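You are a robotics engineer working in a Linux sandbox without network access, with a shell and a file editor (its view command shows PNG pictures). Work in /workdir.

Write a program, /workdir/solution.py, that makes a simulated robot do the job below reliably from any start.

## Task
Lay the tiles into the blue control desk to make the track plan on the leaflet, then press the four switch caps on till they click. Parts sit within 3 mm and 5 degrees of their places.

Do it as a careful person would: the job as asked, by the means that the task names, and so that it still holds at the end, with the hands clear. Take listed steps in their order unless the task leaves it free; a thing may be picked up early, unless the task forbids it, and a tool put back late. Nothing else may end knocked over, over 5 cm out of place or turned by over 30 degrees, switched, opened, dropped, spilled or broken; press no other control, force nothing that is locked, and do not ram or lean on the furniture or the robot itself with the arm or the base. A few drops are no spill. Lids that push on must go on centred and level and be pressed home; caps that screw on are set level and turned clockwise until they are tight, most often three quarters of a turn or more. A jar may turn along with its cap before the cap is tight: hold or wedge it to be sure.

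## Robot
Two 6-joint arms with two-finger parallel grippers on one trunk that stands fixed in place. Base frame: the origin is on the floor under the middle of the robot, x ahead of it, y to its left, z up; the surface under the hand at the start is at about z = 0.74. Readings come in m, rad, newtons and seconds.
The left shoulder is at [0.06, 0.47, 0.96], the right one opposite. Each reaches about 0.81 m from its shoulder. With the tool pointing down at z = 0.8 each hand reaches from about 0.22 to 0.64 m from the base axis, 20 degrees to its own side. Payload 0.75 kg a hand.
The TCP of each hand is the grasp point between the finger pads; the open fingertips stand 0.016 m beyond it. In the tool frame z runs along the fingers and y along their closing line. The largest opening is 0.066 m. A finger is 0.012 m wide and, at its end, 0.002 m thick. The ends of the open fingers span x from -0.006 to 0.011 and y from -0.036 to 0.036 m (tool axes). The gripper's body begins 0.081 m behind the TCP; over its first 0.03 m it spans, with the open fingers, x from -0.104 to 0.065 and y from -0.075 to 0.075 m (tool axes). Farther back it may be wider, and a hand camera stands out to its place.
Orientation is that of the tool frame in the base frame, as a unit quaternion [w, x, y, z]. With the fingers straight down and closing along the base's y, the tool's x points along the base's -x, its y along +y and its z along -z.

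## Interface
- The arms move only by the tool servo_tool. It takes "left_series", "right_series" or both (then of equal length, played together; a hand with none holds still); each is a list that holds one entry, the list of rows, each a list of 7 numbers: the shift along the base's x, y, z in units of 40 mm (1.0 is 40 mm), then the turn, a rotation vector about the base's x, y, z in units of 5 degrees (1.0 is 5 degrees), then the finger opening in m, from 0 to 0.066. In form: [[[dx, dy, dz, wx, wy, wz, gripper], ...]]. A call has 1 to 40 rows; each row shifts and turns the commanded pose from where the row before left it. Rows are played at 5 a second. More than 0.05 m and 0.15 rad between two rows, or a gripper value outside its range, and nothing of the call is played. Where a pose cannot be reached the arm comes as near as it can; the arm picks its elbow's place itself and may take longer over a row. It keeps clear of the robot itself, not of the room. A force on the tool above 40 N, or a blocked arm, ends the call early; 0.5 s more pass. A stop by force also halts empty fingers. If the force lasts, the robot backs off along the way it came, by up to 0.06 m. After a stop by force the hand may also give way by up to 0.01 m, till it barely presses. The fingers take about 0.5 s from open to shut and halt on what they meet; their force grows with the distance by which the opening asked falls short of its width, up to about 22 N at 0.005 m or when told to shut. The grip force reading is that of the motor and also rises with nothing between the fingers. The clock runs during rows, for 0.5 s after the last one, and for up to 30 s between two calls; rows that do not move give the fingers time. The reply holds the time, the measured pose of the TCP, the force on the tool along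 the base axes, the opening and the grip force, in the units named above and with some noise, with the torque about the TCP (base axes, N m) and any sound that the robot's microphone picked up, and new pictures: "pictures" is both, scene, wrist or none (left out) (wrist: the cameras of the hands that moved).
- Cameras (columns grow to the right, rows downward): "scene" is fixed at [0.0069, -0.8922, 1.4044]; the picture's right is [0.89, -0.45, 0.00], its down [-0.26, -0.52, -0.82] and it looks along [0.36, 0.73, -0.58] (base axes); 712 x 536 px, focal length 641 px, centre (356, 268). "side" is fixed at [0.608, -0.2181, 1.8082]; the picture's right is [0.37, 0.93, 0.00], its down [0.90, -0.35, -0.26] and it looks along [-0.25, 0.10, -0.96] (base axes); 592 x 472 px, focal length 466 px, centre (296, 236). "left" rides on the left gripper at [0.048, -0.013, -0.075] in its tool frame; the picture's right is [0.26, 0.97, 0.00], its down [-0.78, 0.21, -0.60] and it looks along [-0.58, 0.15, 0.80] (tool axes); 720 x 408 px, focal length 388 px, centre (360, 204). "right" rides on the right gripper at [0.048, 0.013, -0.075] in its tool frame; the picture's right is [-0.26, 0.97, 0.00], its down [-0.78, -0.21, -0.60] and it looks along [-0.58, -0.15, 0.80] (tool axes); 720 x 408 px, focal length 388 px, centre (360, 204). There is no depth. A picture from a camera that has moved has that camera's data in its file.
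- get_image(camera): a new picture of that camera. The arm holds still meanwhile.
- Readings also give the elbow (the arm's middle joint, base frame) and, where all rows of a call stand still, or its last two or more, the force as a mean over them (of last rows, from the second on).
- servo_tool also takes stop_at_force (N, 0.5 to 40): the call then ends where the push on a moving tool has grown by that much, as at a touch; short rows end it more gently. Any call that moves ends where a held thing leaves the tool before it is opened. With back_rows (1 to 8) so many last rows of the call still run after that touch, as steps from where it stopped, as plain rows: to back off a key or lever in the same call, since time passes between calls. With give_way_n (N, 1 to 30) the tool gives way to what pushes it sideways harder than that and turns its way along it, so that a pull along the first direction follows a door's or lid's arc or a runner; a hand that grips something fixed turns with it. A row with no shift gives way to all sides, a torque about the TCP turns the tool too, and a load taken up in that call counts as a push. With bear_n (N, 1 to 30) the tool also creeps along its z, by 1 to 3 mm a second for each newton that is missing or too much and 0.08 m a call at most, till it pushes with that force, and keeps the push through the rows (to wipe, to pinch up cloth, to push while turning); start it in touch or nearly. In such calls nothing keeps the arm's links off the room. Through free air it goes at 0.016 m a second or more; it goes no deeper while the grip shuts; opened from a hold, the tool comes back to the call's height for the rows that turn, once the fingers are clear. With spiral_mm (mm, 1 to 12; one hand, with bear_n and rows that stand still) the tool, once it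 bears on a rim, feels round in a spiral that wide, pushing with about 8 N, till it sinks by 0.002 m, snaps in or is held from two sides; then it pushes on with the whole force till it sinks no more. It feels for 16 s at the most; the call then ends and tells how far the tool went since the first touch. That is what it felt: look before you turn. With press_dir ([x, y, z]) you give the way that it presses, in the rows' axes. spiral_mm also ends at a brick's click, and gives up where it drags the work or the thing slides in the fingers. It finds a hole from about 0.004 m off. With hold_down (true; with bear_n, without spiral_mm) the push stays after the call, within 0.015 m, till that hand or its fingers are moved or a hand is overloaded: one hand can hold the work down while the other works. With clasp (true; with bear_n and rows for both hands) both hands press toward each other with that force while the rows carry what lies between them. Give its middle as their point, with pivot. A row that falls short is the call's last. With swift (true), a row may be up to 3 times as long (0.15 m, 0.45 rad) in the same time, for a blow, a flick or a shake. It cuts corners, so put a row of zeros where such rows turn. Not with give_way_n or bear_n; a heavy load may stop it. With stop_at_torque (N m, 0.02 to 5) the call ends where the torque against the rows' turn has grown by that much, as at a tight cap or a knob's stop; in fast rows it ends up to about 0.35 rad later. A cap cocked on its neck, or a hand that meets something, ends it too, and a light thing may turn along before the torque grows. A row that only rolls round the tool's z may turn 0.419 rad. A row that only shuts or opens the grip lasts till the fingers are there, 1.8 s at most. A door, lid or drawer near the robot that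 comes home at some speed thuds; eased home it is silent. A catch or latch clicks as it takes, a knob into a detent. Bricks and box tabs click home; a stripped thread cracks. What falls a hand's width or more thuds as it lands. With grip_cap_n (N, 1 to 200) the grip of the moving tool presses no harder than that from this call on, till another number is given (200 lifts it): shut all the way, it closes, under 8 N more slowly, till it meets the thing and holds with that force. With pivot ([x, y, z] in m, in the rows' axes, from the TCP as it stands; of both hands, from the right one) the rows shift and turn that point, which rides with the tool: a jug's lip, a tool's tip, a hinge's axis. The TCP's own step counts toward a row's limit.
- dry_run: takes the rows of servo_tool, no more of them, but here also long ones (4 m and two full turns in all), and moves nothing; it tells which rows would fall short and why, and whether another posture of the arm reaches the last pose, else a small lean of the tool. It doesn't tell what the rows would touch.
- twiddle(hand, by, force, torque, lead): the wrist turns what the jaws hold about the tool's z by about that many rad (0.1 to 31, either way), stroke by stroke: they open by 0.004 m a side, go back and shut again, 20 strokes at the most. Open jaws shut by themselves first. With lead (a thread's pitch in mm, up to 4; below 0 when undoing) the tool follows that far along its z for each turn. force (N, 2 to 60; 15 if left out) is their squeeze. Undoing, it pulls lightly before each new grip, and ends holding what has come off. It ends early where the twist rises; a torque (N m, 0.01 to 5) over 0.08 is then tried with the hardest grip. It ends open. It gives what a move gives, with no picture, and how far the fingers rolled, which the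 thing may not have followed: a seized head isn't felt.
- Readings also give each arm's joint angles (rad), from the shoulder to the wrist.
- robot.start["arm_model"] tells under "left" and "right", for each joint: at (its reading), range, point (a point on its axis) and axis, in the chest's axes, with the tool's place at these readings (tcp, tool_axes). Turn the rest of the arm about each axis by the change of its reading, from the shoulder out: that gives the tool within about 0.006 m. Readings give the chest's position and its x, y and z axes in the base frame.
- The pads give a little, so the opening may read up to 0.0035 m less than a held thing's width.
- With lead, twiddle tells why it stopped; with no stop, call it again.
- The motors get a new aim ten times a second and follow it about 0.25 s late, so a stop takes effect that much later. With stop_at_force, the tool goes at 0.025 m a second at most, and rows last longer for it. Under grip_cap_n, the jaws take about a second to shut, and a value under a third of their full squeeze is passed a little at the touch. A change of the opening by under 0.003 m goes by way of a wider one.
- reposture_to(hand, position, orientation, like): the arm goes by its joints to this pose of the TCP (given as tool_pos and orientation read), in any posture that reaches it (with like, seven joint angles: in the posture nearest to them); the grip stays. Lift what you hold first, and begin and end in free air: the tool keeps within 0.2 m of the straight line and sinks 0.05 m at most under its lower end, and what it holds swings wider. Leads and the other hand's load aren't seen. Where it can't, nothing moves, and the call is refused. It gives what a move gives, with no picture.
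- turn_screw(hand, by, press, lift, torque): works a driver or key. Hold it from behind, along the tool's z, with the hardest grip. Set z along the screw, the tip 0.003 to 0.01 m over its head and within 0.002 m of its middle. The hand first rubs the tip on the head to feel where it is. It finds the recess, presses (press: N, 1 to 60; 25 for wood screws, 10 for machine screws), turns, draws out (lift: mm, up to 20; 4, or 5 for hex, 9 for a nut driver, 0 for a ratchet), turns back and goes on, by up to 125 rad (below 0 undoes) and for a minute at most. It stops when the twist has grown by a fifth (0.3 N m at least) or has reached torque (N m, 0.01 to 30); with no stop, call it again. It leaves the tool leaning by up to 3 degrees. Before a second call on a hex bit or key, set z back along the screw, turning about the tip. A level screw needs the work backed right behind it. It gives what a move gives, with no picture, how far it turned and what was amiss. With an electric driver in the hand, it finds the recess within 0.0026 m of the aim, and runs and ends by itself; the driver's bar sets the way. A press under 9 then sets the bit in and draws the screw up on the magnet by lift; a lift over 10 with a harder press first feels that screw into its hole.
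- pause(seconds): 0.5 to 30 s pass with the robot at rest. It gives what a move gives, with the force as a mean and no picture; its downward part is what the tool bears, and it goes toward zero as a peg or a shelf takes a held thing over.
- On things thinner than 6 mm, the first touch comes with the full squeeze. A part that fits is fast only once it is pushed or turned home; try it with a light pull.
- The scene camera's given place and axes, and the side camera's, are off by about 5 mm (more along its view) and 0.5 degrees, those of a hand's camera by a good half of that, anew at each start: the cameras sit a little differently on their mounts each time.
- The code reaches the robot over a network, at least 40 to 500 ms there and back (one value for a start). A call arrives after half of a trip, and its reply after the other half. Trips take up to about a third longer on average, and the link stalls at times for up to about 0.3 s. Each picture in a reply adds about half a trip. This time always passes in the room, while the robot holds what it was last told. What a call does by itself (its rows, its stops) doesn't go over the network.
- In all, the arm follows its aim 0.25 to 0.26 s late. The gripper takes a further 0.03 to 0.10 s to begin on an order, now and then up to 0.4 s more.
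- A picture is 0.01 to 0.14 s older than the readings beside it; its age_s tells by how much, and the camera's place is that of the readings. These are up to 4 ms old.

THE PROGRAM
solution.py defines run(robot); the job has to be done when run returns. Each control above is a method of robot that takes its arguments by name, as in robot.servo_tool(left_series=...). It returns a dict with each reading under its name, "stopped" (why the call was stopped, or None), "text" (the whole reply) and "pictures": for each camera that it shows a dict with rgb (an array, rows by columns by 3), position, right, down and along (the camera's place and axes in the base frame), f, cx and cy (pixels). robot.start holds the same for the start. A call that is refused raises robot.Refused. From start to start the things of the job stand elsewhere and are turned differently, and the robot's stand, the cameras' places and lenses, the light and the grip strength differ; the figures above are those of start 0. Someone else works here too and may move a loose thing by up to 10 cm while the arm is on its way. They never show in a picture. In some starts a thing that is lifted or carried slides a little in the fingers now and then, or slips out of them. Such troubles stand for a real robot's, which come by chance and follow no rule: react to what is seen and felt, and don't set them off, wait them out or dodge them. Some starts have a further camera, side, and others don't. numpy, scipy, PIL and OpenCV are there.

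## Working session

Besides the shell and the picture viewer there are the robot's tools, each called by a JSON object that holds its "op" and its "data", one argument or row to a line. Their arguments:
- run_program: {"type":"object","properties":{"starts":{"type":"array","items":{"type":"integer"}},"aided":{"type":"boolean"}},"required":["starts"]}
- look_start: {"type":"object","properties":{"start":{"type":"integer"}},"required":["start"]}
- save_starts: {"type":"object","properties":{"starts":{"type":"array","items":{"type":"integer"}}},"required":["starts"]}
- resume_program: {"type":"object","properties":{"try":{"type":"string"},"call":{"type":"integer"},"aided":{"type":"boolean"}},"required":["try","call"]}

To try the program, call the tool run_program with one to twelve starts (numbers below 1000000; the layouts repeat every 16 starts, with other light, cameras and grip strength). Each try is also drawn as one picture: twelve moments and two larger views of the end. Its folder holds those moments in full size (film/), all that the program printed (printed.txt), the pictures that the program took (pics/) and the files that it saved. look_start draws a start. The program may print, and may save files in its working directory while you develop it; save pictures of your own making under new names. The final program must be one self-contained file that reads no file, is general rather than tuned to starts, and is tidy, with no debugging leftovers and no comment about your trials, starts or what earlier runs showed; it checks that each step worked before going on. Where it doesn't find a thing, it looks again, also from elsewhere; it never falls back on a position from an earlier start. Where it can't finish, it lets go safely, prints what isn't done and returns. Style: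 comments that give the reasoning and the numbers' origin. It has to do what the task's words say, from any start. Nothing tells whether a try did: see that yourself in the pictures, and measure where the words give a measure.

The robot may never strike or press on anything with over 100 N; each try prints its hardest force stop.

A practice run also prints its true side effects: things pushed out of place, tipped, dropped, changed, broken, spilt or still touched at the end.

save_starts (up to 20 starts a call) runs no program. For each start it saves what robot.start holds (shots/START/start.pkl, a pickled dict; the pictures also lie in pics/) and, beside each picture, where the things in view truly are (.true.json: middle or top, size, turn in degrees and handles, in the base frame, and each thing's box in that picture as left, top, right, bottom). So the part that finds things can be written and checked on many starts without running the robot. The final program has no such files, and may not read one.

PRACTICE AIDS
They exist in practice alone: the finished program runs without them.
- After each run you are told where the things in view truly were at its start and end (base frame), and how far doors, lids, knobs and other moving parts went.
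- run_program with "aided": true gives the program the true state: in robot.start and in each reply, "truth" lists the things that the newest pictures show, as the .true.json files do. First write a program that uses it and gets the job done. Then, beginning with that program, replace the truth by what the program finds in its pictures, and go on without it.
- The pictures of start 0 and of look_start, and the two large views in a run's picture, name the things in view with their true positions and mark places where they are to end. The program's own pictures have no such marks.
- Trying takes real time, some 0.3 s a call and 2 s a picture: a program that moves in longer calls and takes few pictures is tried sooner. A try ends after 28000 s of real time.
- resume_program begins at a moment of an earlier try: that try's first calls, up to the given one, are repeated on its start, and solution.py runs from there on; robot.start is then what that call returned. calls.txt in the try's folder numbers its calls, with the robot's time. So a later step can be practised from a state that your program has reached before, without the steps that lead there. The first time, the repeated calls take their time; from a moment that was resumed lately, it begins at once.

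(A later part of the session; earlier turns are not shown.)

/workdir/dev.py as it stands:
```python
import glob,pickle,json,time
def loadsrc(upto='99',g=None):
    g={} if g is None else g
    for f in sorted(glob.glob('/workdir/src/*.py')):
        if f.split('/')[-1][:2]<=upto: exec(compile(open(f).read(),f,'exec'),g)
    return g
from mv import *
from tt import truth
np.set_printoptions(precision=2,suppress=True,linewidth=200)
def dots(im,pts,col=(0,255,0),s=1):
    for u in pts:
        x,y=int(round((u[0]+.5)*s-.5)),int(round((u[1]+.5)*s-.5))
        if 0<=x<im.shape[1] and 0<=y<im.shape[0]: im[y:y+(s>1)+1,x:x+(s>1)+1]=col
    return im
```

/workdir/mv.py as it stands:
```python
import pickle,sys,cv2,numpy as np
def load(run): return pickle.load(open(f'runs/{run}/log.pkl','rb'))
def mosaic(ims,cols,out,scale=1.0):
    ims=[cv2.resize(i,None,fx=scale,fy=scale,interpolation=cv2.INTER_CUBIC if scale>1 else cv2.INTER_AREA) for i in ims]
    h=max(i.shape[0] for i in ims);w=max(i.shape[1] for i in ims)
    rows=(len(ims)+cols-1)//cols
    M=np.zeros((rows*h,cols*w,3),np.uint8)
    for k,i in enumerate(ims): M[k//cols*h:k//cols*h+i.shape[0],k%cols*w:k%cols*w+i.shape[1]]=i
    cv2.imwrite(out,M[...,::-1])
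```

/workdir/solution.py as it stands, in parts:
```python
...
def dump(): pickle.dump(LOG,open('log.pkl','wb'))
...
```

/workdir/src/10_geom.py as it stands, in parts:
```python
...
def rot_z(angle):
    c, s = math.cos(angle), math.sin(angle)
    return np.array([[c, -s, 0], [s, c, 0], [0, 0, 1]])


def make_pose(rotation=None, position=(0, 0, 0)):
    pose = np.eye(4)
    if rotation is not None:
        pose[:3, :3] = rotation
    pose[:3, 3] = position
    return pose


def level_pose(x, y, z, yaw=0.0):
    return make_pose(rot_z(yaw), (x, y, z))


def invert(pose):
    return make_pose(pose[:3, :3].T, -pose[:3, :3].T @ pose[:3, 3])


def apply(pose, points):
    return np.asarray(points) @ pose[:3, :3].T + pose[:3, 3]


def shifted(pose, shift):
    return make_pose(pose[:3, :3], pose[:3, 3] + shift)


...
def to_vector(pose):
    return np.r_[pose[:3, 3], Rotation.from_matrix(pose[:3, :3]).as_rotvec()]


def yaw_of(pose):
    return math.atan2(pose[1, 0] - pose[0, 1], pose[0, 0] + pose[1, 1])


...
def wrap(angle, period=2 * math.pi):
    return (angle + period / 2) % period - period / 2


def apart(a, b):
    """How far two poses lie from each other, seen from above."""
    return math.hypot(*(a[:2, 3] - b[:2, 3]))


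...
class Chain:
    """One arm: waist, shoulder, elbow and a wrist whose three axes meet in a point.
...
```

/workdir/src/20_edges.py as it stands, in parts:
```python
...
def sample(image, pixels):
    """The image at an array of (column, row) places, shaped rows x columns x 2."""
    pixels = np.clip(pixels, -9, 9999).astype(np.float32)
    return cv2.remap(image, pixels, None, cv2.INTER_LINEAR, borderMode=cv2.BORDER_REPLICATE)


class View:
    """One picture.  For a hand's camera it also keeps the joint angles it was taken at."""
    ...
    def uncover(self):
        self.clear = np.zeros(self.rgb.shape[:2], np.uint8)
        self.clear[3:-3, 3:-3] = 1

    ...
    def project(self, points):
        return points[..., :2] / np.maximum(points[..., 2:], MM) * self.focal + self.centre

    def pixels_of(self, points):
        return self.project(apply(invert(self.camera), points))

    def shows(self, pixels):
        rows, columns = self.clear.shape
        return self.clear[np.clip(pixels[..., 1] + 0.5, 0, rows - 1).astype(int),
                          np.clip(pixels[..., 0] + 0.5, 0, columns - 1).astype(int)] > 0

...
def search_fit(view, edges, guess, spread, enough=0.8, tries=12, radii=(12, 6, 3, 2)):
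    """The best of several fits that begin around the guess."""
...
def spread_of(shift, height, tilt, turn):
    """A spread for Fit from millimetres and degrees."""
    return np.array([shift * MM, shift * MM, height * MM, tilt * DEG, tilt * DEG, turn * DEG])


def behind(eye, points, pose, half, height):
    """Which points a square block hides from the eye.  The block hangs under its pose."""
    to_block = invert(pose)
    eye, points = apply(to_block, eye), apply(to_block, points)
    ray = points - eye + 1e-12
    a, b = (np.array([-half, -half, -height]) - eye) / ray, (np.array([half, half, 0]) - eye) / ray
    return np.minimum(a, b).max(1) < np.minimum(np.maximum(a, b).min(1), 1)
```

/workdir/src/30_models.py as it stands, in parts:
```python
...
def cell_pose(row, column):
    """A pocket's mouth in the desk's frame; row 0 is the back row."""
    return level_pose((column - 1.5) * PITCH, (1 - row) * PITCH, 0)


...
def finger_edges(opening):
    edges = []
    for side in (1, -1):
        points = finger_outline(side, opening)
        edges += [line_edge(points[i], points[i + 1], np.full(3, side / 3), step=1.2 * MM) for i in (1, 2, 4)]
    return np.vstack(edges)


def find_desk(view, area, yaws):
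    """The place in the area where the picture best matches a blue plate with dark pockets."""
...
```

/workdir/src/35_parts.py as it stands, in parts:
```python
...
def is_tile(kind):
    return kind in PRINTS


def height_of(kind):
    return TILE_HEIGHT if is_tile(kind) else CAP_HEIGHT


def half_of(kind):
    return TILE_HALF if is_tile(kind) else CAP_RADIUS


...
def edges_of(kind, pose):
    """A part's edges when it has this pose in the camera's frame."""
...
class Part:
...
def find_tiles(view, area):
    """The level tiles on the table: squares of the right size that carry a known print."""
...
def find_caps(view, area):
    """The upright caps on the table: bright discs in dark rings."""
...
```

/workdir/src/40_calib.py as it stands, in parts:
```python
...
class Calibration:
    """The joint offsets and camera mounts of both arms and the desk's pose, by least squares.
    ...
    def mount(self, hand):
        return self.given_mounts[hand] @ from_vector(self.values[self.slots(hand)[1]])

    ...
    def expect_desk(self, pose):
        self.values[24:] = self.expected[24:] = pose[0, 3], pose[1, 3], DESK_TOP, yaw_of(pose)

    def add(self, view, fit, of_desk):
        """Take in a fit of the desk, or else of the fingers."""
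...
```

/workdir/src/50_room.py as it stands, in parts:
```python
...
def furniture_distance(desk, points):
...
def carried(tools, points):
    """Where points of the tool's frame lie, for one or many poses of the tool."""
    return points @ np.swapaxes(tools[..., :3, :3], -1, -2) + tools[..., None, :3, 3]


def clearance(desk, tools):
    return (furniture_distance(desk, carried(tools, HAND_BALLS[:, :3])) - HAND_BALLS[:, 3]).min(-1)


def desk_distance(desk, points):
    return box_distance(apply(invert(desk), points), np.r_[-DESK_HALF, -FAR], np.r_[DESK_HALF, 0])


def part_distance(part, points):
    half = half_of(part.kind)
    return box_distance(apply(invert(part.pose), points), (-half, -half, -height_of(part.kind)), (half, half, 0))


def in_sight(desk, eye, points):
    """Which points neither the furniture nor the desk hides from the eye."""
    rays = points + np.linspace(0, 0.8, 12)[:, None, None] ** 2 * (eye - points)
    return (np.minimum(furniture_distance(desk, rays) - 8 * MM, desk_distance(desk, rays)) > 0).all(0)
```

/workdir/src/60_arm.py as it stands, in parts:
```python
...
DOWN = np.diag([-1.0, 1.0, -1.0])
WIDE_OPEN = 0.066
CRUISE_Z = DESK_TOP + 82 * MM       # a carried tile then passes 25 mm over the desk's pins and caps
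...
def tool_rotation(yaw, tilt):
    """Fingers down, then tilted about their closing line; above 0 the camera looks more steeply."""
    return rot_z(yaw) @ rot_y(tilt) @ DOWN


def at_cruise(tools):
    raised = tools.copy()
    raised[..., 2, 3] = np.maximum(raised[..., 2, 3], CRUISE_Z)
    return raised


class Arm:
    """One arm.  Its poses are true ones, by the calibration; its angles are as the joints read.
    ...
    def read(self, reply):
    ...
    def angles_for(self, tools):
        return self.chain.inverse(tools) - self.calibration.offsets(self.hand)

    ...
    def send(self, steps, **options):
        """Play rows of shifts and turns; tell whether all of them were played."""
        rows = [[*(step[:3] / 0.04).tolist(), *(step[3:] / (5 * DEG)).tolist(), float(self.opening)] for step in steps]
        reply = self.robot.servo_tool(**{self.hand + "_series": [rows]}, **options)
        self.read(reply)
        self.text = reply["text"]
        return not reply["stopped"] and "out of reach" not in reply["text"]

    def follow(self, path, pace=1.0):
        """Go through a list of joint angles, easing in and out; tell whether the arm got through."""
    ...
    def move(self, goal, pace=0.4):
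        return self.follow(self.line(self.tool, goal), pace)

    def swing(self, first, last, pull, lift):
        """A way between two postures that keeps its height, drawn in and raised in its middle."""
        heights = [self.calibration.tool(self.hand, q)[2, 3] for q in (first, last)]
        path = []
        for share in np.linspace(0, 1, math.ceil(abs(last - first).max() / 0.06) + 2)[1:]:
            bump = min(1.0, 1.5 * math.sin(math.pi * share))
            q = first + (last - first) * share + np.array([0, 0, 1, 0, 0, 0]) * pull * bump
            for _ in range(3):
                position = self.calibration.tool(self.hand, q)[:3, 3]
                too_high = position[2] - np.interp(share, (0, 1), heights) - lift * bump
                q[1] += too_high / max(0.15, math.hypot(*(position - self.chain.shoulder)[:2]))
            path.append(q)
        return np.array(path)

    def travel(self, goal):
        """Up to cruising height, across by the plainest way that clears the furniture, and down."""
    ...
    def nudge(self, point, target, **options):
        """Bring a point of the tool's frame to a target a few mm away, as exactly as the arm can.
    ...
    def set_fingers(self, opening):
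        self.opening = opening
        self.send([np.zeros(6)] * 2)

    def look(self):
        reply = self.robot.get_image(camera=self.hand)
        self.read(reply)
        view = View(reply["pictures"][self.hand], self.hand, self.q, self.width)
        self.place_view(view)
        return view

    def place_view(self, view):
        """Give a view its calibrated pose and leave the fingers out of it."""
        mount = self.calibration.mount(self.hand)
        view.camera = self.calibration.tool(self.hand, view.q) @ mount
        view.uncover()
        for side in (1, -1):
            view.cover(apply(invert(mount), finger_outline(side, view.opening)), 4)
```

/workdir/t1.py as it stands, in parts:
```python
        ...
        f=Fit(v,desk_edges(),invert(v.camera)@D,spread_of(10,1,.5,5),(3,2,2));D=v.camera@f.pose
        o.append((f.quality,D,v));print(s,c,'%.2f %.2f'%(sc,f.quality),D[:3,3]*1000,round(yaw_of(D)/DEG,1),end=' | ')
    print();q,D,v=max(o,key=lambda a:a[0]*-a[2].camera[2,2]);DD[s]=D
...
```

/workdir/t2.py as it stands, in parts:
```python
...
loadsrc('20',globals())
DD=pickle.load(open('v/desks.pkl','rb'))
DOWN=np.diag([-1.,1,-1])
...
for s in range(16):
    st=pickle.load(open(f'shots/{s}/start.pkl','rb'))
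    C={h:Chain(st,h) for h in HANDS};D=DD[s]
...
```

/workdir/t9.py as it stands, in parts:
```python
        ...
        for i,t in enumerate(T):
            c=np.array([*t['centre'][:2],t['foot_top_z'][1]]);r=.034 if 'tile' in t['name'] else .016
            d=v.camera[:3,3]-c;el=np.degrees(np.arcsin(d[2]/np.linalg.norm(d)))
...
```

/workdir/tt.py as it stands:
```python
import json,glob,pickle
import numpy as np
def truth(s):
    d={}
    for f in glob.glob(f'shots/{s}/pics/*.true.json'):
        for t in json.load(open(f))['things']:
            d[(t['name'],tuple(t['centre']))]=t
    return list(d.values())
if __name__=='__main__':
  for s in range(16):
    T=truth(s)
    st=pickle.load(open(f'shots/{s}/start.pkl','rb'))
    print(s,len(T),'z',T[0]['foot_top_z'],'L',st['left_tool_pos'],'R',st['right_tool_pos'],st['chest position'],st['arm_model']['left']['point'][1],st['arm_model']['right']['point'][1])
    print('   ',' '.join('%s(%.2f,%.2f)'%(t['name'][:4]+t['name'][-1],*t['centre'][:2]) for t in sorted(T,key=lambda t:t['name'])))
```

```bash
cd /workdir && python3 - <<'E'
p='/workdir/src/60_arm.py';s=open(p).read()
s=s.replace('''    def swing(self''','''    def go_directly(self, q):
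        return self.follow(np.linspace(self.q, q, 30)[1:])

    def swing(self''')
open(p,'w').write(s)
E
cat > src/70_scene.py <<'E'


# ---------------------------------------------------------------- knowing where things are

class Stuck(Exception):
    """The job cannot go on."""


GAZE = np.array([-0.46, 0.0, 0.89])     # in the tool's frame: from the camera out between the fingertips
TABLE_GRID = np.array([(x, y, TABLE_Z + TILE_HEIGHT - DESK_TOP)     # in the desk's frame
                       for x in np.arange(-0.5, 0.56, 0.02) for y in np.arange(-0.24, 0.33, 0.02)])


def gazing_at(target, distance, yaw, tilt):
    """The tool's pose whose camera has the target between the fingers, about that far off."""
    rotation = tool_rotation(yaw, tilt)
    return make_pose(rotation, target - rotation @ GAZE * (distance - 0.09))


def shows_well(view, camera, points):
    """At which points a whole tile would show, near and steeply enough, from this camera pose."""
    room = cv2.distanceTransform(view.clear, cv2.DIST_L2, 3)
    seen, rays = apply(invert(camera), points), camera[:3, 3] - points
    distance = np.linalg.norm(rays, axis=1)
    return ((sample(room, view.project(seen)[None])[0] * seen[:, 2] / view.focal > 1.5 * TILE_HALF)
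            & (distance < 0.42) & (rays[:, 2] > 0.7 * distance))


class Scene:
    """The arms, the desk and the parts, as the hand cameras have seen them."""

    def __init__(self, robot):
        self.calibration = Calibration(robot.start, {hand: Chain(robot.start, hand) for hand in HANDS})
        self.arms = [Arm(robot, hand, self.calibration) for hand in reversed(HANDS)]
        self.active = None
        self.loose = []         # parts with their poses in the base frame
        self.fitted = []        # parts with their poses in the desk's frame
        self.open_views = {}    # for each arm a view with its fingers wide open

    @property
    def desk(self):
        return self.calibration.desk

    def all_parts(self):
        return self.loose + [Part(part.kind, self.desk @ part.pose) for part in self.fitted]

    @staticmethod
    def parking(arm):
        """High before the arm's own shoulder and a little outward, beyond the other arm's reach."""
        turn = rot_z(math.copysign(15 * DEG, arm.chain.shoulder[1]))
        return make_pose(turn @ DOWN, arm.chain.shoulder + turn @ (0.26, 0, 0.05))

    def use(self, arm):
        """Only one arm is over the table at a time."""
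        if self.active not in (None, arm):
            if not any(self.active.travel(self.parking(self.active)) for _ in range(3)):
                raise Stuck(f"the {self.active.hand} arm doesn't get out of the way")
        self.active = arm

    def calibrate(self):
        for arm in self.arms:
            arm.opening = WIDE_OPEN
            arm.go_directly(arm.angles_for(self.parking(arm)))
            self.sight_fingers(arm, arm.look())
        self.discover_desk()
        for arm in sorted(self.arms, key=lambda arm: arm is not self.active):
            self.calibrate_arm(arm)

    def sight_fingers(self, arm, view):
        view.uncover()
        fit = search_fit(view, finger_edges(view.opening), invert(self.calibration.mount(arm.hand)),
                         spread_of(3, 3, 0.3, 0.3), radii=(20, 10, 4, 2))
        note("fingers", arm.hand, "%.2f" % fit.quality)  # DEV
        if fit.quality > 0.75:
            self.calibration.add(view, fit, of_desk=False)
            self.open_views[arm] = view
        arm.place_view(view)

    def discover_desk(self):
        """Look down on the table from the height at which the hands start, till the desk shows."""
        right, left = self.arms
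        for arm, x, y in ((right, 0.35, -0.12), (right, 0.35, -0.3), (right, 0.3, -0.02), (right, 0.3, -0.5),
                          (left, 0.35, 0.05), (left, 0.35, 0.25)):
            if self.active not in (None, arm):
                self.active.go_directly(self.active.angles_for(self.parking(self.active)))
            self.active = arm
            arm.go_directly(arm.angles_for(make_pose(tool_rotation(0, 5 * DEG), (x, y, TABLE_Z + 0.29))))
            view = arm.look()
            fit = self.match_desk(view, find_desk(view, (0.15, 0.75, y - 0.35, y + 0.35), np.arange(0, 180, 4) * DEG))
            note("discover", "%.2f %.2f" % (fit.quality, fit.visible), to_vector(view.camera @ fit.pose))  # DEV
            if fit.quality > 0.85 and fit.visible > 0.5:
                self.calibration.expect_desk(view.camera @ fit.pose)
                self.calibration.add(view, fit, of_desk=True)
                return
        raise Stuck("the control desk was not found")

    @staticmethod
    def match_desk(view, rough):
        """The pockets also match one place along or half a turn round, so all these are tried."""
        guesses = [invert(view.camera) @ rough @ level_pose(x * PITCH, y * PITCH, 0, yaw)
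                   for x, y in ((0, 0), (1, 0), (-1, 0), (0, 1), (0, -1)) for yaw in (0, math.pi)]
        fits = [search_fit(view, DESK_EDGES, guess, spread_of(4, 12, 3, 2), tries=3) for guess in guesses]
        return max(fits, key=lambda fit: fit.quality * min(fit.visible, 0.4))

    def calibrate_arm(self, arm):
        """Look at the desk from five postures that differ as much as they can."""
        self.use(arm)
        tools = np.array([gazing_at(self.desk[:3, 3], distance, yaw * DEG, tilt * DEG) for distance in (0.24, 0.33)
                          for yaw in range(0, 360, 20) for tilt in (-10, 5, 20, 35)])
        # The first posture is taken with an arm that may still be some centimetres off.
        tools = tools[(arm.strain(tools) < 0.3) & (clearance(self.desk, tools) > 0.06) & (tools[:, 2, 3] > CRUISE_Z)]
        postures = arm.angles_for(tools) * (3, 2, 2, 1, 1.5, 0.7)
        novelty, sightings = 100 + tools[:, 2, 3], 0
        for _ in range(min(10, len(tools))):
            choice = novelty.argmax()
            novelty = np.minimum(novelty, np.linalg.norm(postures - postures[choice], axis=1))
            arm.travel(tools[choice])
            view = arm.look()
            if sightings == 0 or arm not in self.open_views:
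                self.sight_fingers(arm, view)
            fit = search_fit(view, DESK_EDGES, invert(view.camera) @ self.desk, spread_of(4, 4, 1, 1), tries=3)
            if fit.quality < 0.8:
                x, y = self.desk[:2, 3]
                fit = self.match_desk(view, find_desk(view, (x - 0.2, x + 0.2, y - 0.2, y + 0.2),
                                                      yaw_of(self.desk) + np.arange(-12, 13, 3) * DEG))
            note("calib", arm.hand, "%.2f %.2f" % (fit.quality, fit.visible), show(invert(self.desk) @ view.camera @ fit.pose))  # DEV
            if fit.quality > 0.8 and abs(yaw_of(invert(self.desk) @ view.camera @ fit.pose)) < 20 * DEG:
                self.calibration.add(view, fit, of_desk=True)
                sightings += 1
            if sightings >= 5 and arm in self.open_views:
                note("values", self.calibration.values * 1000)  # DEV
                return
        raise Stuck(f"the {arm.hand} hand's camera could not be calibrated")

    def sight_desk(self, arm, view, held=None):
        """The desk's pose as this very view has it, which cancels what the calibration misses."""
        points, eye = apply(self.desk, DESK_EDGES[:, :3]), view.camera[:3, 3]
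        hidden = np.zeros(len(points), bool)
        for part in self.all_parts() + ([held] if held else []):
            hidden |= behind(eye, points, shifted(part.pose, UP * MM), half_of(part.kind) + 1.5 * MM, height_of(part.kind) + 2 * MM)
        fit = Fit(view, DESK_EDGES[~hidden], invert(view.camera) @ self.desk, spread_of(1, 0.7, 0.25, 0.3), (6, 4, 2, 2))
        note("  desk", "%.2f" % fit.quality, fit.count, show(invert(self.desk) @ view.camera @ fit.pose))  # DEV
        if fit.quality < 0.6 or fit.count < 40:
            return self.desk
        self.calibration.add(view, fit, of_desk=True)
        arm.place_view(view)
        return view.camera @ fit.pose

    def notice(self, view):
        """Bring the list of loose parts up to date with what this view shows."""
        grid = apply(self.desk, TABLE_GRID)
        shown = grid[view.shows(view.pixels_of(grid)) & (np.linalg.norm(grid - view.camera[:3, 3], axis=1) < 0.45)]
        if len(shown) == 0:
            return
        (x0, y0, _), (x1, y1, _) = shown.min(0) - 0.03, shown.max(0) + 0.03
        found = []
        for part in itertools.chain(find_tiles(view, (x0, x1, y0, y1)), find_caps(view, (x0, x1, y0, y1))):
            if (in_sight(self.desk, view.camera[:3, 3], part.pose[None, :3, 3])[0]
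                    and all(apart(part.pose, other.pose) > half_of(other.kind) for other in found)):
                found.append(part)
        self.loose = [part for part in self.loose
                      if not shows_well(view, view.camera, part.pose[None, :3, 3])[0]
                      and all(apart(part.pose, other.pose) > 20 * MM for other in found)] + found
        note("notice", [(p.kind, (p.pose[:2, 3] * 1000).round().tolist()) for p in found], len(self.loose))  # DEV

    def search(self, kinds, near=None, looks=16):
        """Look over the table, always where least has been seen, till parts of these kinds are known."""
        grid = apply(self.desk, TABLE_GRID)
        grid = grid[np.minimum(furniture_distance(self.desk, grid), desk_distance(self.desk, grid)) > CAP_RADIUS]
        centre, width = (self.desk, 0.35) if near is None else (near, 0.08)
        interest = 1 / (1 + (np.linalg.norm(grid[:, :2] - centre[:2, 3], axis=1) / width) ** 4)
        viewpoints = []
        for _ in range(looks):
            known = [part.kind for part in self.loose]
            if all(known.count(kind) >= kinds.count(kind) for kind in kinds):
                return
            viewpoints = viewpoints or self.viewpoints(grid)
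            gains = [interest[shown].sum() * (2 if arm is self.active else 1) for arm, _, shown in viewpoints]
            arm, tool, shown = viewpoints.pop(int(np.argmax(gains)))
            self.use(arm)
            arm.opening = WIDE_OPEN
            arm.travel(tool)
            self.notice(arm.look())
            interest[shown] *= 0.02

    def viewpoints(self, grid):
        """Easy poses for looking at the table, each with the points of the grid that it shows."""
        random = np.random.default_rng(len(self.calibration.sightings))
        tools = np.array([gazing_at(target, random.uniform(0.26, 0.36), random.uniform(-math.pi, math.pi),
                                    random.uniform(0, 35) * DEG) for target in random.choice(grid, 1000)])
        viewpoints = []
        for arm in self.arms:
            for tool in tools[(arm.strain(tools) < 0.1) & (tools[:, 2, 3] > CRUISE_Z)][:200]:
                camera = tool @ self.calibration.mount(arm.hand)
                shown = np.flatnonzero(shows_well(self.open_views[arm], camera, grid))
                viewpoints.append((arm, tool, shown[in_sight(self.desk, camera[:3, 3], grid[shown])]))
        return viewpoints
E
cat > src/80_job.py <<'E'


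# ---------------------------------------------------------------- planning a grip

TILTS = np.arange(-40, 41, 5) * DEG
DETOUR = 3.0                # the strain that is worth setting a part down and gripping it anew
FINGER_GAP = 4 * MM         # how far each finger opens to let go
PAD_MIDDLE = 3.8 * MM       # along the tool's x
# The end of a finger: the corners of its tip and its outer corners 12 and 24 mm up.
FINGER_END = np.array([(-1, 0, 16), (9, 0, 16), (-1, 2, 16), (9, 2, 16),
                       (-5, 5, 4), (11, 7, 4), (-10, 8, -8), (14, 12, -8)]) * MM


def grip_depth(kind):
    """How far the fingertips reach down a part's side.

    A tile is held high up, so that its foot is in the pocket before they meet its neighbours.
    """
    return 6.5 * MM if is_tile(kind) else 11 * MM


def finger_ends(opening):
    one = FINGER_END + (0, opening / 2, 0)
    return np.vstack([one, one * (1, -1, 1)])


def grips_of(kind):
    """The tool's poses in the part's frame, and the strain that their tilt counts for."""
    depth, grips = grip_depth(kind), []
    turns = range(4) if is_tile(kind) else [0]
    for turn, tilt in itertools.product(turns, TILTS):
        rotation = tool_rotation(turn * 90 * DEG, tilt)
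        position = -rotation @ (PAD_MIDDLE, 0, 16 * MM - 0.4 * depth)
        position[2] = -depth - (FINGER_END @ rotation[2]).min()
        grips.append(make_pose(rotation, position))
    return np.array(grips), np.tile(((TILTS - 3 * DEG) / (30 * DEG)) ** 2, len(turns))


def like_poses(kind, pose):
    """The poses in which a part looks as it does in this one."""
    step = 90 * SAME_AFTER.get(kind, 4) if is_tile(kind) else 15
    return np.array([pose @ level_pose(0, 0, 0, turn * DEG) for turn in range(0, 360, step)])


def reach_opening(kind):
    return 2 * half_of(kind) + 17 * MM


class Job:
    def __init__(self, robot):
        self.scene = Scene(robot)
        self.steps = [Part(PLAN[row][column][0], cell_pose(row, column)
                           @ level_pose(0, 0, HEAD_HEIGHT, PLAN[row][column][1] * 90 * DEG)) for row, column in CELLS]
        self.steps += [Part(kind, shifted(cell_pose(row, column), UP * (HEAD_HEIGHT + CAP_HEIGHT)))
                       for kind, row, column in CAP_PLAN]

    def finger_room(self, tools, opening, but=None):
        points = carried(tools, finger_ends(opening))
        return np.min([desk_distance(self.scene.desk, points)]
                      + [part_distance(part, points) for part in self.scene.all_parts() if part is not but], axis=(0, -1))

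    def free_spots(self, kind, but=None):
        """Poses on the bare table, where both arms reach best."""
        desk = self.scene.desk
        grid = apply(desk, TABLE_GRID[TABLE_GRID[:, 1] > -0.21])
        grid[:, 2] = TABLE_Z + height_of(kind)
        room = np.min([desk_distance(desk, grid), furniture_distance(desk, grid) - 0.04]
                      + [part_distance(part, grid) for part in self.scene.loose if part is not but], axis=0)
        stretch = np.max([np.linalg.norm((grid - arm.chain.shoulder)[:, :2], axis=1) for arm in self.scene.arms], axis=0)
        stretch[room < 1.4 * half_of(kind) + 14 * MM] = np.inf
        spots = []
        for _ in range(6):
            spot = grid[stretch.argmin()]
            stretch[np.linalg.norm(grid - spot, axis=1) < 0.035] = np.inf
            spots += [level_pose(*spot, turn * DEG) for turn in range(0, 360, 15)]
        return np.array(spots)

    def goal_strain(self, arm, step, grips):
        """For each of the goal's like poses and each grip."""
        tools = like_poses(step.kind, self.scene.desk @ step.pose)[:, None] @ grips
        crowded = self.finger_room(tools, 2 * (half_of(step.kind) + FINGER_GAP)) < MM
        return np.maximum(arm.strain(tools), arm.strain(at_cruise(tools))) + 0.4 * crowded

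    def plan(self, part, step):
        """The arm and grip for taking this part, and spots to set it down with their further strain."""
        grips, tilted = grips_of(part.kind)
        spots = self.free_spots(part.kind, but=part)
        tools = like_poses(part.kind, part.pose)[:, None] @ grips
        tight = np.maximum(1 - self.finger_room(tools, reach_opening(part.kind), but=part) / (4 * MM), 0) * 8
        taking, placing, resting = [], [], []
        for arm in self.scene.arms:
            taking.append(np.maximum(arm.strain(tools), arm.strain(at_cruise(tools))) + tight + tilted
                          + 0.1 * (arm is not self.scene.active))
            placing.append(self.goal_strain(arm, step, grips).min(0) + tilted)
            resting.append(arm.strain(spots[:, None] @ grips) + 0.5 * tilted)
        taking, placing, resting = np.array(taking), np.array(placing)[:, None], np.array(resting)
        onward = DETOUR + (resting + placing).min((0, 2))
        total = taking + np.minimum(placing, (resting + onward[:, None]).min(1, keepdims=True))
        arm, like, grip = np.unravel_index(total.argmin(), total.shape)
        note("plan", part.kind, self.scene.arms[arm].hand, "turn", like, grip // len(TILTS), "tilt %.0f" % (TILTS[grip % len(TILTS)] / DEG), "total %.2f direct %.2f" % (total.min(), (taking + placing).min()))  # DEV
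        return total.min(), self.scene.arms[arm], invert(part.pose) @ tools[like, grip], spots, onward

    def measure(self, view, kind, pose, spread):
        """The part's pose if it shows near this one."""
        guess = invert(view.camera) @ pose
        fit = search_fit(view, edges_of(kind, guess), guess, spread, enough=0.75)
        part = (name_tile if is_tile(kind) else name_cap)(view, view.camera @ fit.pose)
        note("  measure", kind, "%.2f %.2f" % (fit.quality, fit.visible), part and part.kind, show(invert(guess) @ fit.pose))  # DEV
        return view.camera @ fit.pose if fit.quality > 0.55 and part and part.kind == kind else None

    def sink(self, arm, point, target, step=5 * MM):
        """Lower a point of the tool to the target in short steps; tell how far over it the point stops."""
        height, halts = (apply(arm.tool, point) - target)[2], 0
        for _ in range(14):
            if height < 0.8 * MM or halts == 2:
                break
            drop = height / math.ceil(height / step)
            done = arm.nudge(point, target + UP * (height - drop))
            before, height = height, (apply(arm.tool, point) - target)[2]
            halts = 2 if not done else halts + 1 if before - height < 0.3 * drop else 0
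        return height

    def pick(self, arm, part, grip):
        """Grip the part; give its pose in the tool's frame, or None if it isn't held."""
        self.scene.use(arm)
        arm.opening = reach_opening(part.kind)
        tool = part.pose @ grip
        arm.travel(shifted(tool, tool[:3, 2] / tool[2, 2] * 45 * MM))
        view = arm.look()
        pose = self.measure(view, part.kind, part.pose, spread_of(5, 1.5, 0.5, 3 if is_tile(part.kind) else 0.1))
        self.scene.loose.remove(part)
        if pose is None:
            self.scene.notice(view)
            return None
        tool = pose @ grip
        arm.move(shifted(tool, UP * (grip_depth(part.kind) + 6 * MM)))
        tip = np.array([PAD_MIDDLE, 0, 16 * MM])
        if self.sink(arm, tip, apply(tool, tip), step=9 * MM) < 2 * MM:
            arm.set_fingers(0)
            note("  width %.1f" % (arm.width * 1000), show(invert(tool) @ arm.tool))  # DEV
            if self.holds(arm, part.kind):
                pose = self.measure(arm.look(), part.kind, arm.tool @ invert(grip), spread_of(1.5, 1, 1, 1))
                if pose is not None:
                    return invert(arm.tool) @ pose
            arm.set_fingers(reach_opening(part.kind))
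        self.scene.loose.append(part)
        return None

    @staticmethod
    def holds(arm, kind):
        return -5 * MM < arm.width - 2 * half_of(kind) < 2 * MM

    def let_go(self, arm, kind):
        """Open, rise and look at what was set down."""
        arm.set_fingers(2 * (half_of(kind) + FINGER_GAP))
        tool = shifted(arm.tool, UP * 20 * MM)
        arm.move(tool)
        arm.opening = WIDE_OPEN
        arm.move(shifted(tool, tool[:3, 2] / tool[2, 2] * 25 * MM))
        return arm.look()

    def carry(self, arm, step, held, spots, onward):
        """Take the held part to its goal or to a spot from where the goal is reached."""
        kind, scene = step.kind, self.scene
        goals = like_poses(kind, step.pose)
        for _ in range(5):
            grip = invert(held)
            strains = np.r_[self.goal_strain(arm, step, grip[None])[:, 0], arm.strain(spots @ grip) + np.minimum(onward, 50)]
            choice = strains.argmin()
            note("carry", kind, "choice", choice, len(goals), "%.2f" % strains[choice])  # DEV
            home = choice < len(goals)
            place = scene.desk @ goals[choice] if home else spots[choice - len(goals)]
            pinned = any(apart(cell_pose(row, column), step.pose) < MM for _, row, column in CAP_PLAN)
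            entry = (PIN_HEIGHT if pinned else HEAD_HEIGHT - 3 * MM) + height_of(kind) - step.pose[2, 3] if home else 15 * MM
            if apart(arm.tool, place @ grip) > 10 * MM:
                arm.travel(at_cruise(place @ grip))
            if self.holds(arm, kind):
                arm.move(shifted(place @ grip, UP * (entry + 10 * MM)))
            if not self.holds(arm, kind):
                note("DROPPED", kind)  # DEV
                arm.set_fingers(WIDE_OPEN)
                return arm.tool @ held
            view = arm.look()
            pose = self.measure(view, kind, arm.tool @ held, spread_of(1.5, 1.5, 3, 1))
            if pose is None:
                pose = self.measure(view, kind, arm.tool @ held, spread_of(5, 4, 12, 3))
            if pose is not None:
                slid = to_vector(invert(arm.tool @ held) @ pose)
                held = invert(arm.tool) @ pose
                if np.linalg.norm(slid[:3]) > 3 * MM or np.linalg.norm(slid[3:]) > 4 * DEG:
                    continue
            if home:
                place = scene.sight_desk(arm, view, Part(kind, arm.tool @ held)) @ goals[choice]
            tool = place @ invert(held)
            arm.move(shifted(tool, UP * (entry + 4 * MM)))
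            rises = np.arange(0, 16, 0.5) * MM
            room = self.finger_room(np.array([shifted(tool, UP * rise) for rise in rises]), 2 * (half_of(kind) + FINGER_GAP))
            rise = rises[np.argmax(room > 0.7 * MM)]
            bottom = -UP * height_of(kind)
            left = self.sink(arm, apply(held, bottom), apply(place, bottom) + UP * rise, step=5 * MM if home else 10 * MM)
            note("  sunk: rise %.1f left %.1f" % (rise * 1000, left * 1000), show(invert(place) @ arm.tool @ held))  # DEV
            if home and is_tile(kind) and left > 3 * MM:
                arm.move(shifted(arm.tool, UP * (entry + 10 * MM - left)))
                continue
            if home and not is_tile(kind):
                arm.send([np.zeros(6)] * 10, bear_n=12, press_dir=[0, 0, -1])
                note(arm.text, show(invert(place) @ arm.tool @ held))  # DEV
            break
        view = self.let_go(arm, kind)
        if home:
            place = scene.sight_desk(arm, view, Part(kind, place)) @ goals[choice]
        pose = self.measure(view, kind, place, spread_of(2, 3, 3, 2))
        if pose is not None:
            off = to_vector(invert(place) @ pose)
            if home and np.linalg.norm(off[:3]) < 2 * MM and np.linalg.norm(off[3:]) < 4 * DEG:
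                scene.fitted.append(step)
            else:
                scene.loose.append(Part(kind, pose))
        return place

    def do_step(self, step):
        scene, last_seen = self.scene, None
        for _ in range(5):
            note("== step", step.kind)  # DEV
            scene.search([step.kind], near=last_seen)
            plans = [(*self.plan(part, step), part) for part in scene.loose if part.kind == step.kind]
            if not plans:
                return
            strain, arm, grip, spots, onward, part = min(plans, key=lambda plan: plan[0])
            if strain == math.inf:
                return
            last_seen = part.pose
            held = self.pick(arm, part, grip)
            if held is not None:
                last_seen = self.carry(arm, step, held, spots, onward)
            if step in scene.fitted:
                return

    def do(self):
        self.scene.calibrate()
        self.scene.search([step.kind for step in self.steps])
        for step in self.steps:
            self.do_step(step)
        self.scene.use(None)


def run(robot):
    robot = Recorder(robot)  # DEV
    job = Job(robot)
    job.do()
    print("not done:", [step.kind for step in job.steps if step not in job.scene.fitted])
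E
cat > devtail.py <<'E'


# ---- development only
import pickle as _pickle, time as _time
np.set_printoptions(precision=1, suppress=True, linewidth=220)
_STATE = {"n": 0, "pic": 0, "t": 0.0, "file": "dbg.txt"}
def note(*a):
    with open(_STATE["file"], "a") as f: print("c%d p%d %.0fs" % (_STATE["n"], _STATE["pic"], _STATE["t"]), *a, file=f)
def show(pose):
    v = to_vector(pose); return "%s %s" % (v[:3] * 1000, v[3:] / DEG)
class Recorder:
    def __init__(s, robot):
        s.robot = robot; s.start = robot.start; s.Refused = robot.Refused
        s.live = not hasattr(robot, "replay")
        s.log("start", {}, robot.start)
    def log(s, name, kw, r):
        if not s.live: return
        r = dict(r); r["pictures"] = {c: {k: v for k, v in p.items() if k != "rgb"} for c, p in (r.get("pictures") or {}).items()}
        with open("calls.pkl", "ab") as f: _pickle.dump((name, kw, r, _STATE["pic"]), f)
    def __getattr__(s, name):
        def call(**kw):
            r = getattr(s.robot, name)(**kw)
            _STATE["n"] += 1; _STATE["pic"] += bool(r.get("pictures")); _STATE["t"] = r.get("time_s", _STATE["t"])
            s.log(name, kw, r)
            extra = [l for l in r["text"].split("\n") if not l.startswith(("left_", "right_", "chest", "time")) and "allow a turn" not in l]
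            if r["stopped"] or (extra and name != "get_image"): note("  !!", r["stopped"], extra)
            return r
        return call
E
cat > build.sh <<'E'
#!/bin/bash
# build.sh [final]
cd /workdir
if [ "$1" = final ]; then cat src/*.py | grep -v '# DEV$' > solution.py; else cat src/*.py devtail.py $1 > solution.py; fi
python3 -c "import ast;ast.parse(open('solution.py').read())" && wc -l solution.py
E
sed -i 's/DESK_SPREAD = .*/DESK_SPREAD = np.array([50 * MM, 50 * MM, 1 * MM, 10 * DEG])/' src/40_calib.py
chmod +x build.sh; ./build.sh
cat > t10.py <<'E'
# planner check on the 16 layouts, no robot
from dev import *
exec(open('solution.py').read());_STATE['file']='/tmp/plan.txt'
DD=pickle.load(open('v/desks.pkl','rb'));DD[12][0,3]=.432
class R: pass
for s in range(16):
    r=R();r.start=pickle.load(open(f'shots/{s}/start.pkl','rb'));job=Job(r);sc=job.scene
    sc.calibration.expect_desk(level_pose(*DD[s][:3,3],-90*DEG))
    sc.loose=[Part(t['name'].replace(' tile','').replace('switch ',''),level_pose(*t['centre'][:2],t['foot_top_z'][1],t['yaw']*DEG)) for t in truth(s)]
    o=[];t0=time.process_time()
    for st in job.steps:
        pl=[(*job.plan(p,st),p) for p in sc.loose if p.kind==st.kind]
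        c,arm,grip,spots,onward,p=min(pl,key=lambda x:x[0]);o.append('%s%.1f'%(arm.hand[0],c));sc.loose.remove(p);sc.fitted.append(st);sc.active=arm
    n=[]
    for arm in sc.arms:
        tools = np.array([gazing_at(sc.desk[:3, 3], distance, yaw * DEG, tilt * DEG) for distance in (0.24, 0.33) for yaw in range(0, 360, 20) for tilt in (-10, 5, 20, 35)])
        n.append(int(((arm.strain(tools) < 0.3) & (clearance(sc.desk, tools) > 0.06) & (tools[:, 2, 3] > CRUISE_Z)).sum()))
    print(s,' '.join(o),n,'%.1fs'%(time.process_time()-t0))
E
python3 t10.py
```

```text
1355 solution.py
0 r0.1 l3.1 r0.1 l4.9 r0.1 r1.6 r2.2 r0.4 r0.0 r0.8 l3.5 r0.5 r0.0 r0.0 r0.0 r2.1 [107, 1] 1.1s
1 r0.1 l2.7 r0.1 l4.6 r0.5 r0.4 l4.1 r0.8 r0.3 l0.8 l4.2 r0.5 r0.0 r0.0 r1.1 r0.6 [110, 15] 1.1s
2 l1.5 l2.1 r0.1 l4.6 l0.1 r0.7 l2.7 r0.5 r2.9 l0.6 l1.2 r0.5 r0.0 r0.0 r1.1 r0.5 [64, 17] 1.0s
3 r3.1 l0.4 r0.8 l3.2 l0.0 l0.4 r0.6 l1.8 r1.5 l1.2 l0.4 r0.5 r0.4 r0.0 l0.9 l0.3 [28, 42] 1.0s
4 r0.3 l2.4 r0.1 l3.9 l0.0 r0.5 l2.9 r0.7 r1.2 l0.5 l0.7 r0.5 r0.0 r0.0 l2.0 l1.2 [90, 23] 1.1s
5 r1.6 l3.5 r0.3 l3.1 r0.8 r0.4 l4.0 r0.5 rinf l3.5 r0.5 r0.4 r0.0 r0.0 r1.9 l3.2 [59, 2] 1.2s
6 r5.5 l5.0 r0.8 l3.1 l0.9 r0.9 l3.5 r0.5 r0.7 l1.2 l3.4 r0.5 r0.1 l3.7 r4.8 r2.6 [40, 13] 1.2s
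7 l1.8 l0.9 r1.5 l5.5 r2.3 l0.5 rinf r0.4 r1.0 l0.5 l0.5 r0.5 l0.1 r0.1 r0.0 r0.2 [40, 32] 1.2s
8 r0.4 l4.2 r0.8 l3.2 r0.1 r0.4 r0.4 r0.4 rinf r0.8 r0.5 r0.4 r0.0 r0.0 l4.1 r2.4 [90, 0] 1.1s
9 r0.1 r0.1 r0.0 l3.1 r0.8 r0.4 l3.5 r0.5 r0.0 r0.5 r1.7 r0.4 r0.0 r0.6 r1.9 r1.3 [119, 3] 1.2s
10 r0.2 l3.1 r0.1 l4.0 r0.1 r0.4 l4.8 r0.5 r0.0 l1.6 r0.6 r0.4 r0.0 r0.1 r1.5 l3.2 [94, 7] 1.2s
11 r2.2 l3.2 r0.1 l3.1 r0.1 r0.4 l4.4 r0.5 r0.0 l1.5 r1.2 r0.4 r0.1 r1.1 l5.5 r1.4 [91, 10] 1.2s
12 r3.7 l0.4 r0.4 l3.1 l0.5 r0.8 l5.5 l2.2 r1.1 l0.5 l0.5 r0.5 l0.1 r0.1 r0.0 l2.4 [40, 39] 1.1s
13 r0.4 l0.5 r0.1 l3.6 r0.7 r0.4 l4.0 r1.1 r2.3 l0.6 l0.6 r0.5 r0.0 l0.5 r1.3 l1.1 [86, 27] 1.0s
14 r5.1 l4.6 r0.5 l3.4 l0.9 r0.8 l3.5 r0.5 r0.6 l1.5 l3.1 r0.5 r0.1 r0.3 l3.6 l3.0 [43, 13] 1.1s
15 r0.3 l3.2 r0.1 r1.6 l1.1 r0.5 l3.5 r0.6 r1.1 r0.4 l3.5 r1.4 r0.0 r0.5 l3.2 l5.8 [92, 11] 1.3s
```

```bash
cd /workdir && python3 - <<'E'
p='/workdir/src/70_scene.py';s=open(p).read()
s=s.replace('''for distance in (0.24, 0.33)
                          for yaw in range(0, 360, 20) for tilt in (-10, 5, 20, 35)])''','''for distance in (0.24, 0.3, 0.36)
                          for yaw in range(0, 360, 20) for tilt in range(-20, 51, 10)])''')
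open(p,'w').write(s)
E
./build.sh; cat > t11.py <<'E'
from dev import *
exec(open('solution.py').read());_STATE['file']='/tmp/plan.txt'
np.set_printoptions(precision=2)
DD=pickle.load(open('v/desks.pkl','rb'));DD[12][0,3]=.432
class R: pass
for s in range(16):
    r=R();r.start=pickle.load(open(f'shots/{s}/start.pkl','rb'));job=Job(r);sc=job.scene
    sc.calibration.expect_desk(level_pose(*DD[s][:3,3],-90*DEG))
    sc.loose=[Part(t['name'].replace(' tile','').replace('switch ',''),level_pose(*t['centre'][:2],t['foot_top_z'][1],t['yaw']*DEG)) for t in truth(s)]
    tools = np.array([gazing_at(sc.desk[:3, 3], distance, yaw * DEG, tilt * DEG) for distance in (0.24,.3, 0.36) for yaw in range(0, 360, 20) for tilt in range(-20,51,10)])
    print(s,[int(((arm.strain(tools) < 0.3) & (clearance(sc.desk, tools) > 0.06) & (tools[:, 2, 3] > CRUISE_Z)).sum()) for arm in sc.arms])
    for part in sc.loose:
        grips,tilted=grips_of(part.kind);tools=like_poses(part.kind,part.pose)[:,None]@grips
        fr=job.finger_room(tools,reach_opening(part.kind),but=part)
        c=np.array([np.maximum(a.strain(tools),a.strain(at_cruise(tools)))+tilted+np.maximum(1-fr/.004,0)*8 for a in sc.arms])
        a,l,g=np.unravel_index(c.argmin(),c.shape)
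        if c.min()>1.5: print('  ',part.kind,part.pose[:2,3],apply(invert(sc.desk),part.pose[:3,3])[:2],'yaw %.0f'%(wrap(yaw_of(part.pose)/DEG,90)),'%.1f'%c.min(),sc.arms[a].hand,'tilt %.0f'%(TILTS[g%len(TILTS)]/DEG),sc.arms[a].angles_for(tools[l,g]),'clear %.0f finger %.0f'%(clearance(sc.desk,tools[l,g])*1000,fr[l,g]*1000))
E
python3 t11.py
```

```text
1355 solution.py
0 [278, 23]
1 [274, 49]
2 [173, 68]
   blank [ 0.64 -0.34] [0.29 0.2 ] yaw -14 2.2 right tilt -30 [ 0.05  0.99  1.01  0.58  1.05 -1.55] clear 11 finger 60
3 [99, 120]
4 [223, 89]
5 [177, 31]
   blank [ 0.68 -0.44] [0.34 0.19] yaw 16 inf right tilt -40 [-0.01  0.82  1.46  0.8   0.26 -1.01] clear 1 finger 77
6 [118, 55]
   black cap [0.72 0.28] [-0.34  0.23] yaw 2 2.0 left tilt 40 [-0.35  1.06  1.    0.55  0.48  2.34] clear 31 finger 92
   black cap [ 0.6  -0.05] [-0.01  0.12] yaw 7 3.0 right tilt -40 [ 0.73  1.09  0.93 -0.47  0.5   0.68] clear 23 finger 4
7 [114, 105]
   engine shed [0.67 0.24] [-0.25  0.23] yaw -34 2.0 left tilt 30 [-0.31  0.94  1.13 -0.26  0.58 -2.68] clear 9 finger 29
   points [ 0.66 -0.35] [0.35 0.22] yaw 30 inf right tilt -40 [ 0.1   0.82  1.46  0.91  0.34 -1.22] clear -26 finger 33
8 [237, 12]
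   blank [ 0.71 -0.4 ] [0.24 0.23] yaw 4 inf right tilt -40 [ 0.12  0.92  1.25 -0.12  0.28  0.15] clear -25 finger 73
9 [303, 32]
10 [246, 43]
11 [238, 44]
   black cap [0.62 0.12] [-0.23  0.19] yaw -15 1.8 left tilt 35 [-0.45  1.03  1.02 -0.57  0.64 -2.15] clear 15 finger 41
12 [117, 115]
   points [0.69 0.32] [-0.32  0.26] yaw 32 1.5 left tilt 35 [-0.08  1.06  0.93 -0.65  0.87 -1.85] clear 45 finger 133
13 [212, 95]
   blank [ 0.67 -0.35] [0.3  0.29] yaw 36 2.2 right tilt 10 [0.17 1.09 0.73 0.08 1.16 2.65] clear 9 finger 23
14 [120, 55]
15 [241, 46]
   green cap [0.68 0.16] [-0.26  0.25] yaw -27 2.4 left tilt 40 [-0.4   1.09  0.94 -0.47  0.48 -2.46] clear 36 finger 82
```

```bash
cd /workdir && cat > t12.py <<'E'
from dev import *
loadsrc('50',globals())
ims=[]
for s,xy in ((5,(.68,-.44)),(7,(.66,-.35)),(8,(.71,-.4)),(13,(.67,-.35))):
    st=pickle.load(open(f'shots/{s}/start.pkl','rb'))
    print([t for t in truth(s) if np.hypot(*(np.array(t['centre'][:2])-xy))<.02])
    for c in ('scene','side'):
        v=View(st['pictures'][c]);u=v.pixels_of(np.array([*xy,.76]))
        ims.append(cv2.getRectSubPix(st['pictures'][c]['rgb'],(220,150),tuple(u.round().clip(0,460 if c=='side' else 640)+.5)))
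mosaic(ims,4,'v/a.png',2.2)
E
python3 t12.py
```

```text
[{'name': 'blank tile', 'centre': [0.676, -0.44, 0.751], 'size': [0.045, 0.045, 0.022], 'yaw': 16.0, 'tilt': 0, 'foot_top_z': [0.74, 0.762]}]
[{'name': 'points tile', 'centre': [0.662, -0.353, 0.751], 'size': [0.045, 0.045, 0.022], 'yaw': 30.0, 'tilt': 0, 'foot_top_z': [0.74, 0.762]}]
[{'name': 'blank tile', 'centre': [0.712, -0.398, 0.751], 'size': [0.045, 0.045, 0.022], 'yaw': 4.0, 'tilt': 0, 'foot_top_z': [0.74, 0.762]}]
[{'name': 'blank tile', 'centre': [0.669, -0.35, 0.751], 'size': [0.045, 0.045, 0.022], 'yaw': -144.0, 'tilt': 0, 'foot_top_z': [0.74, 0.762]}]
```

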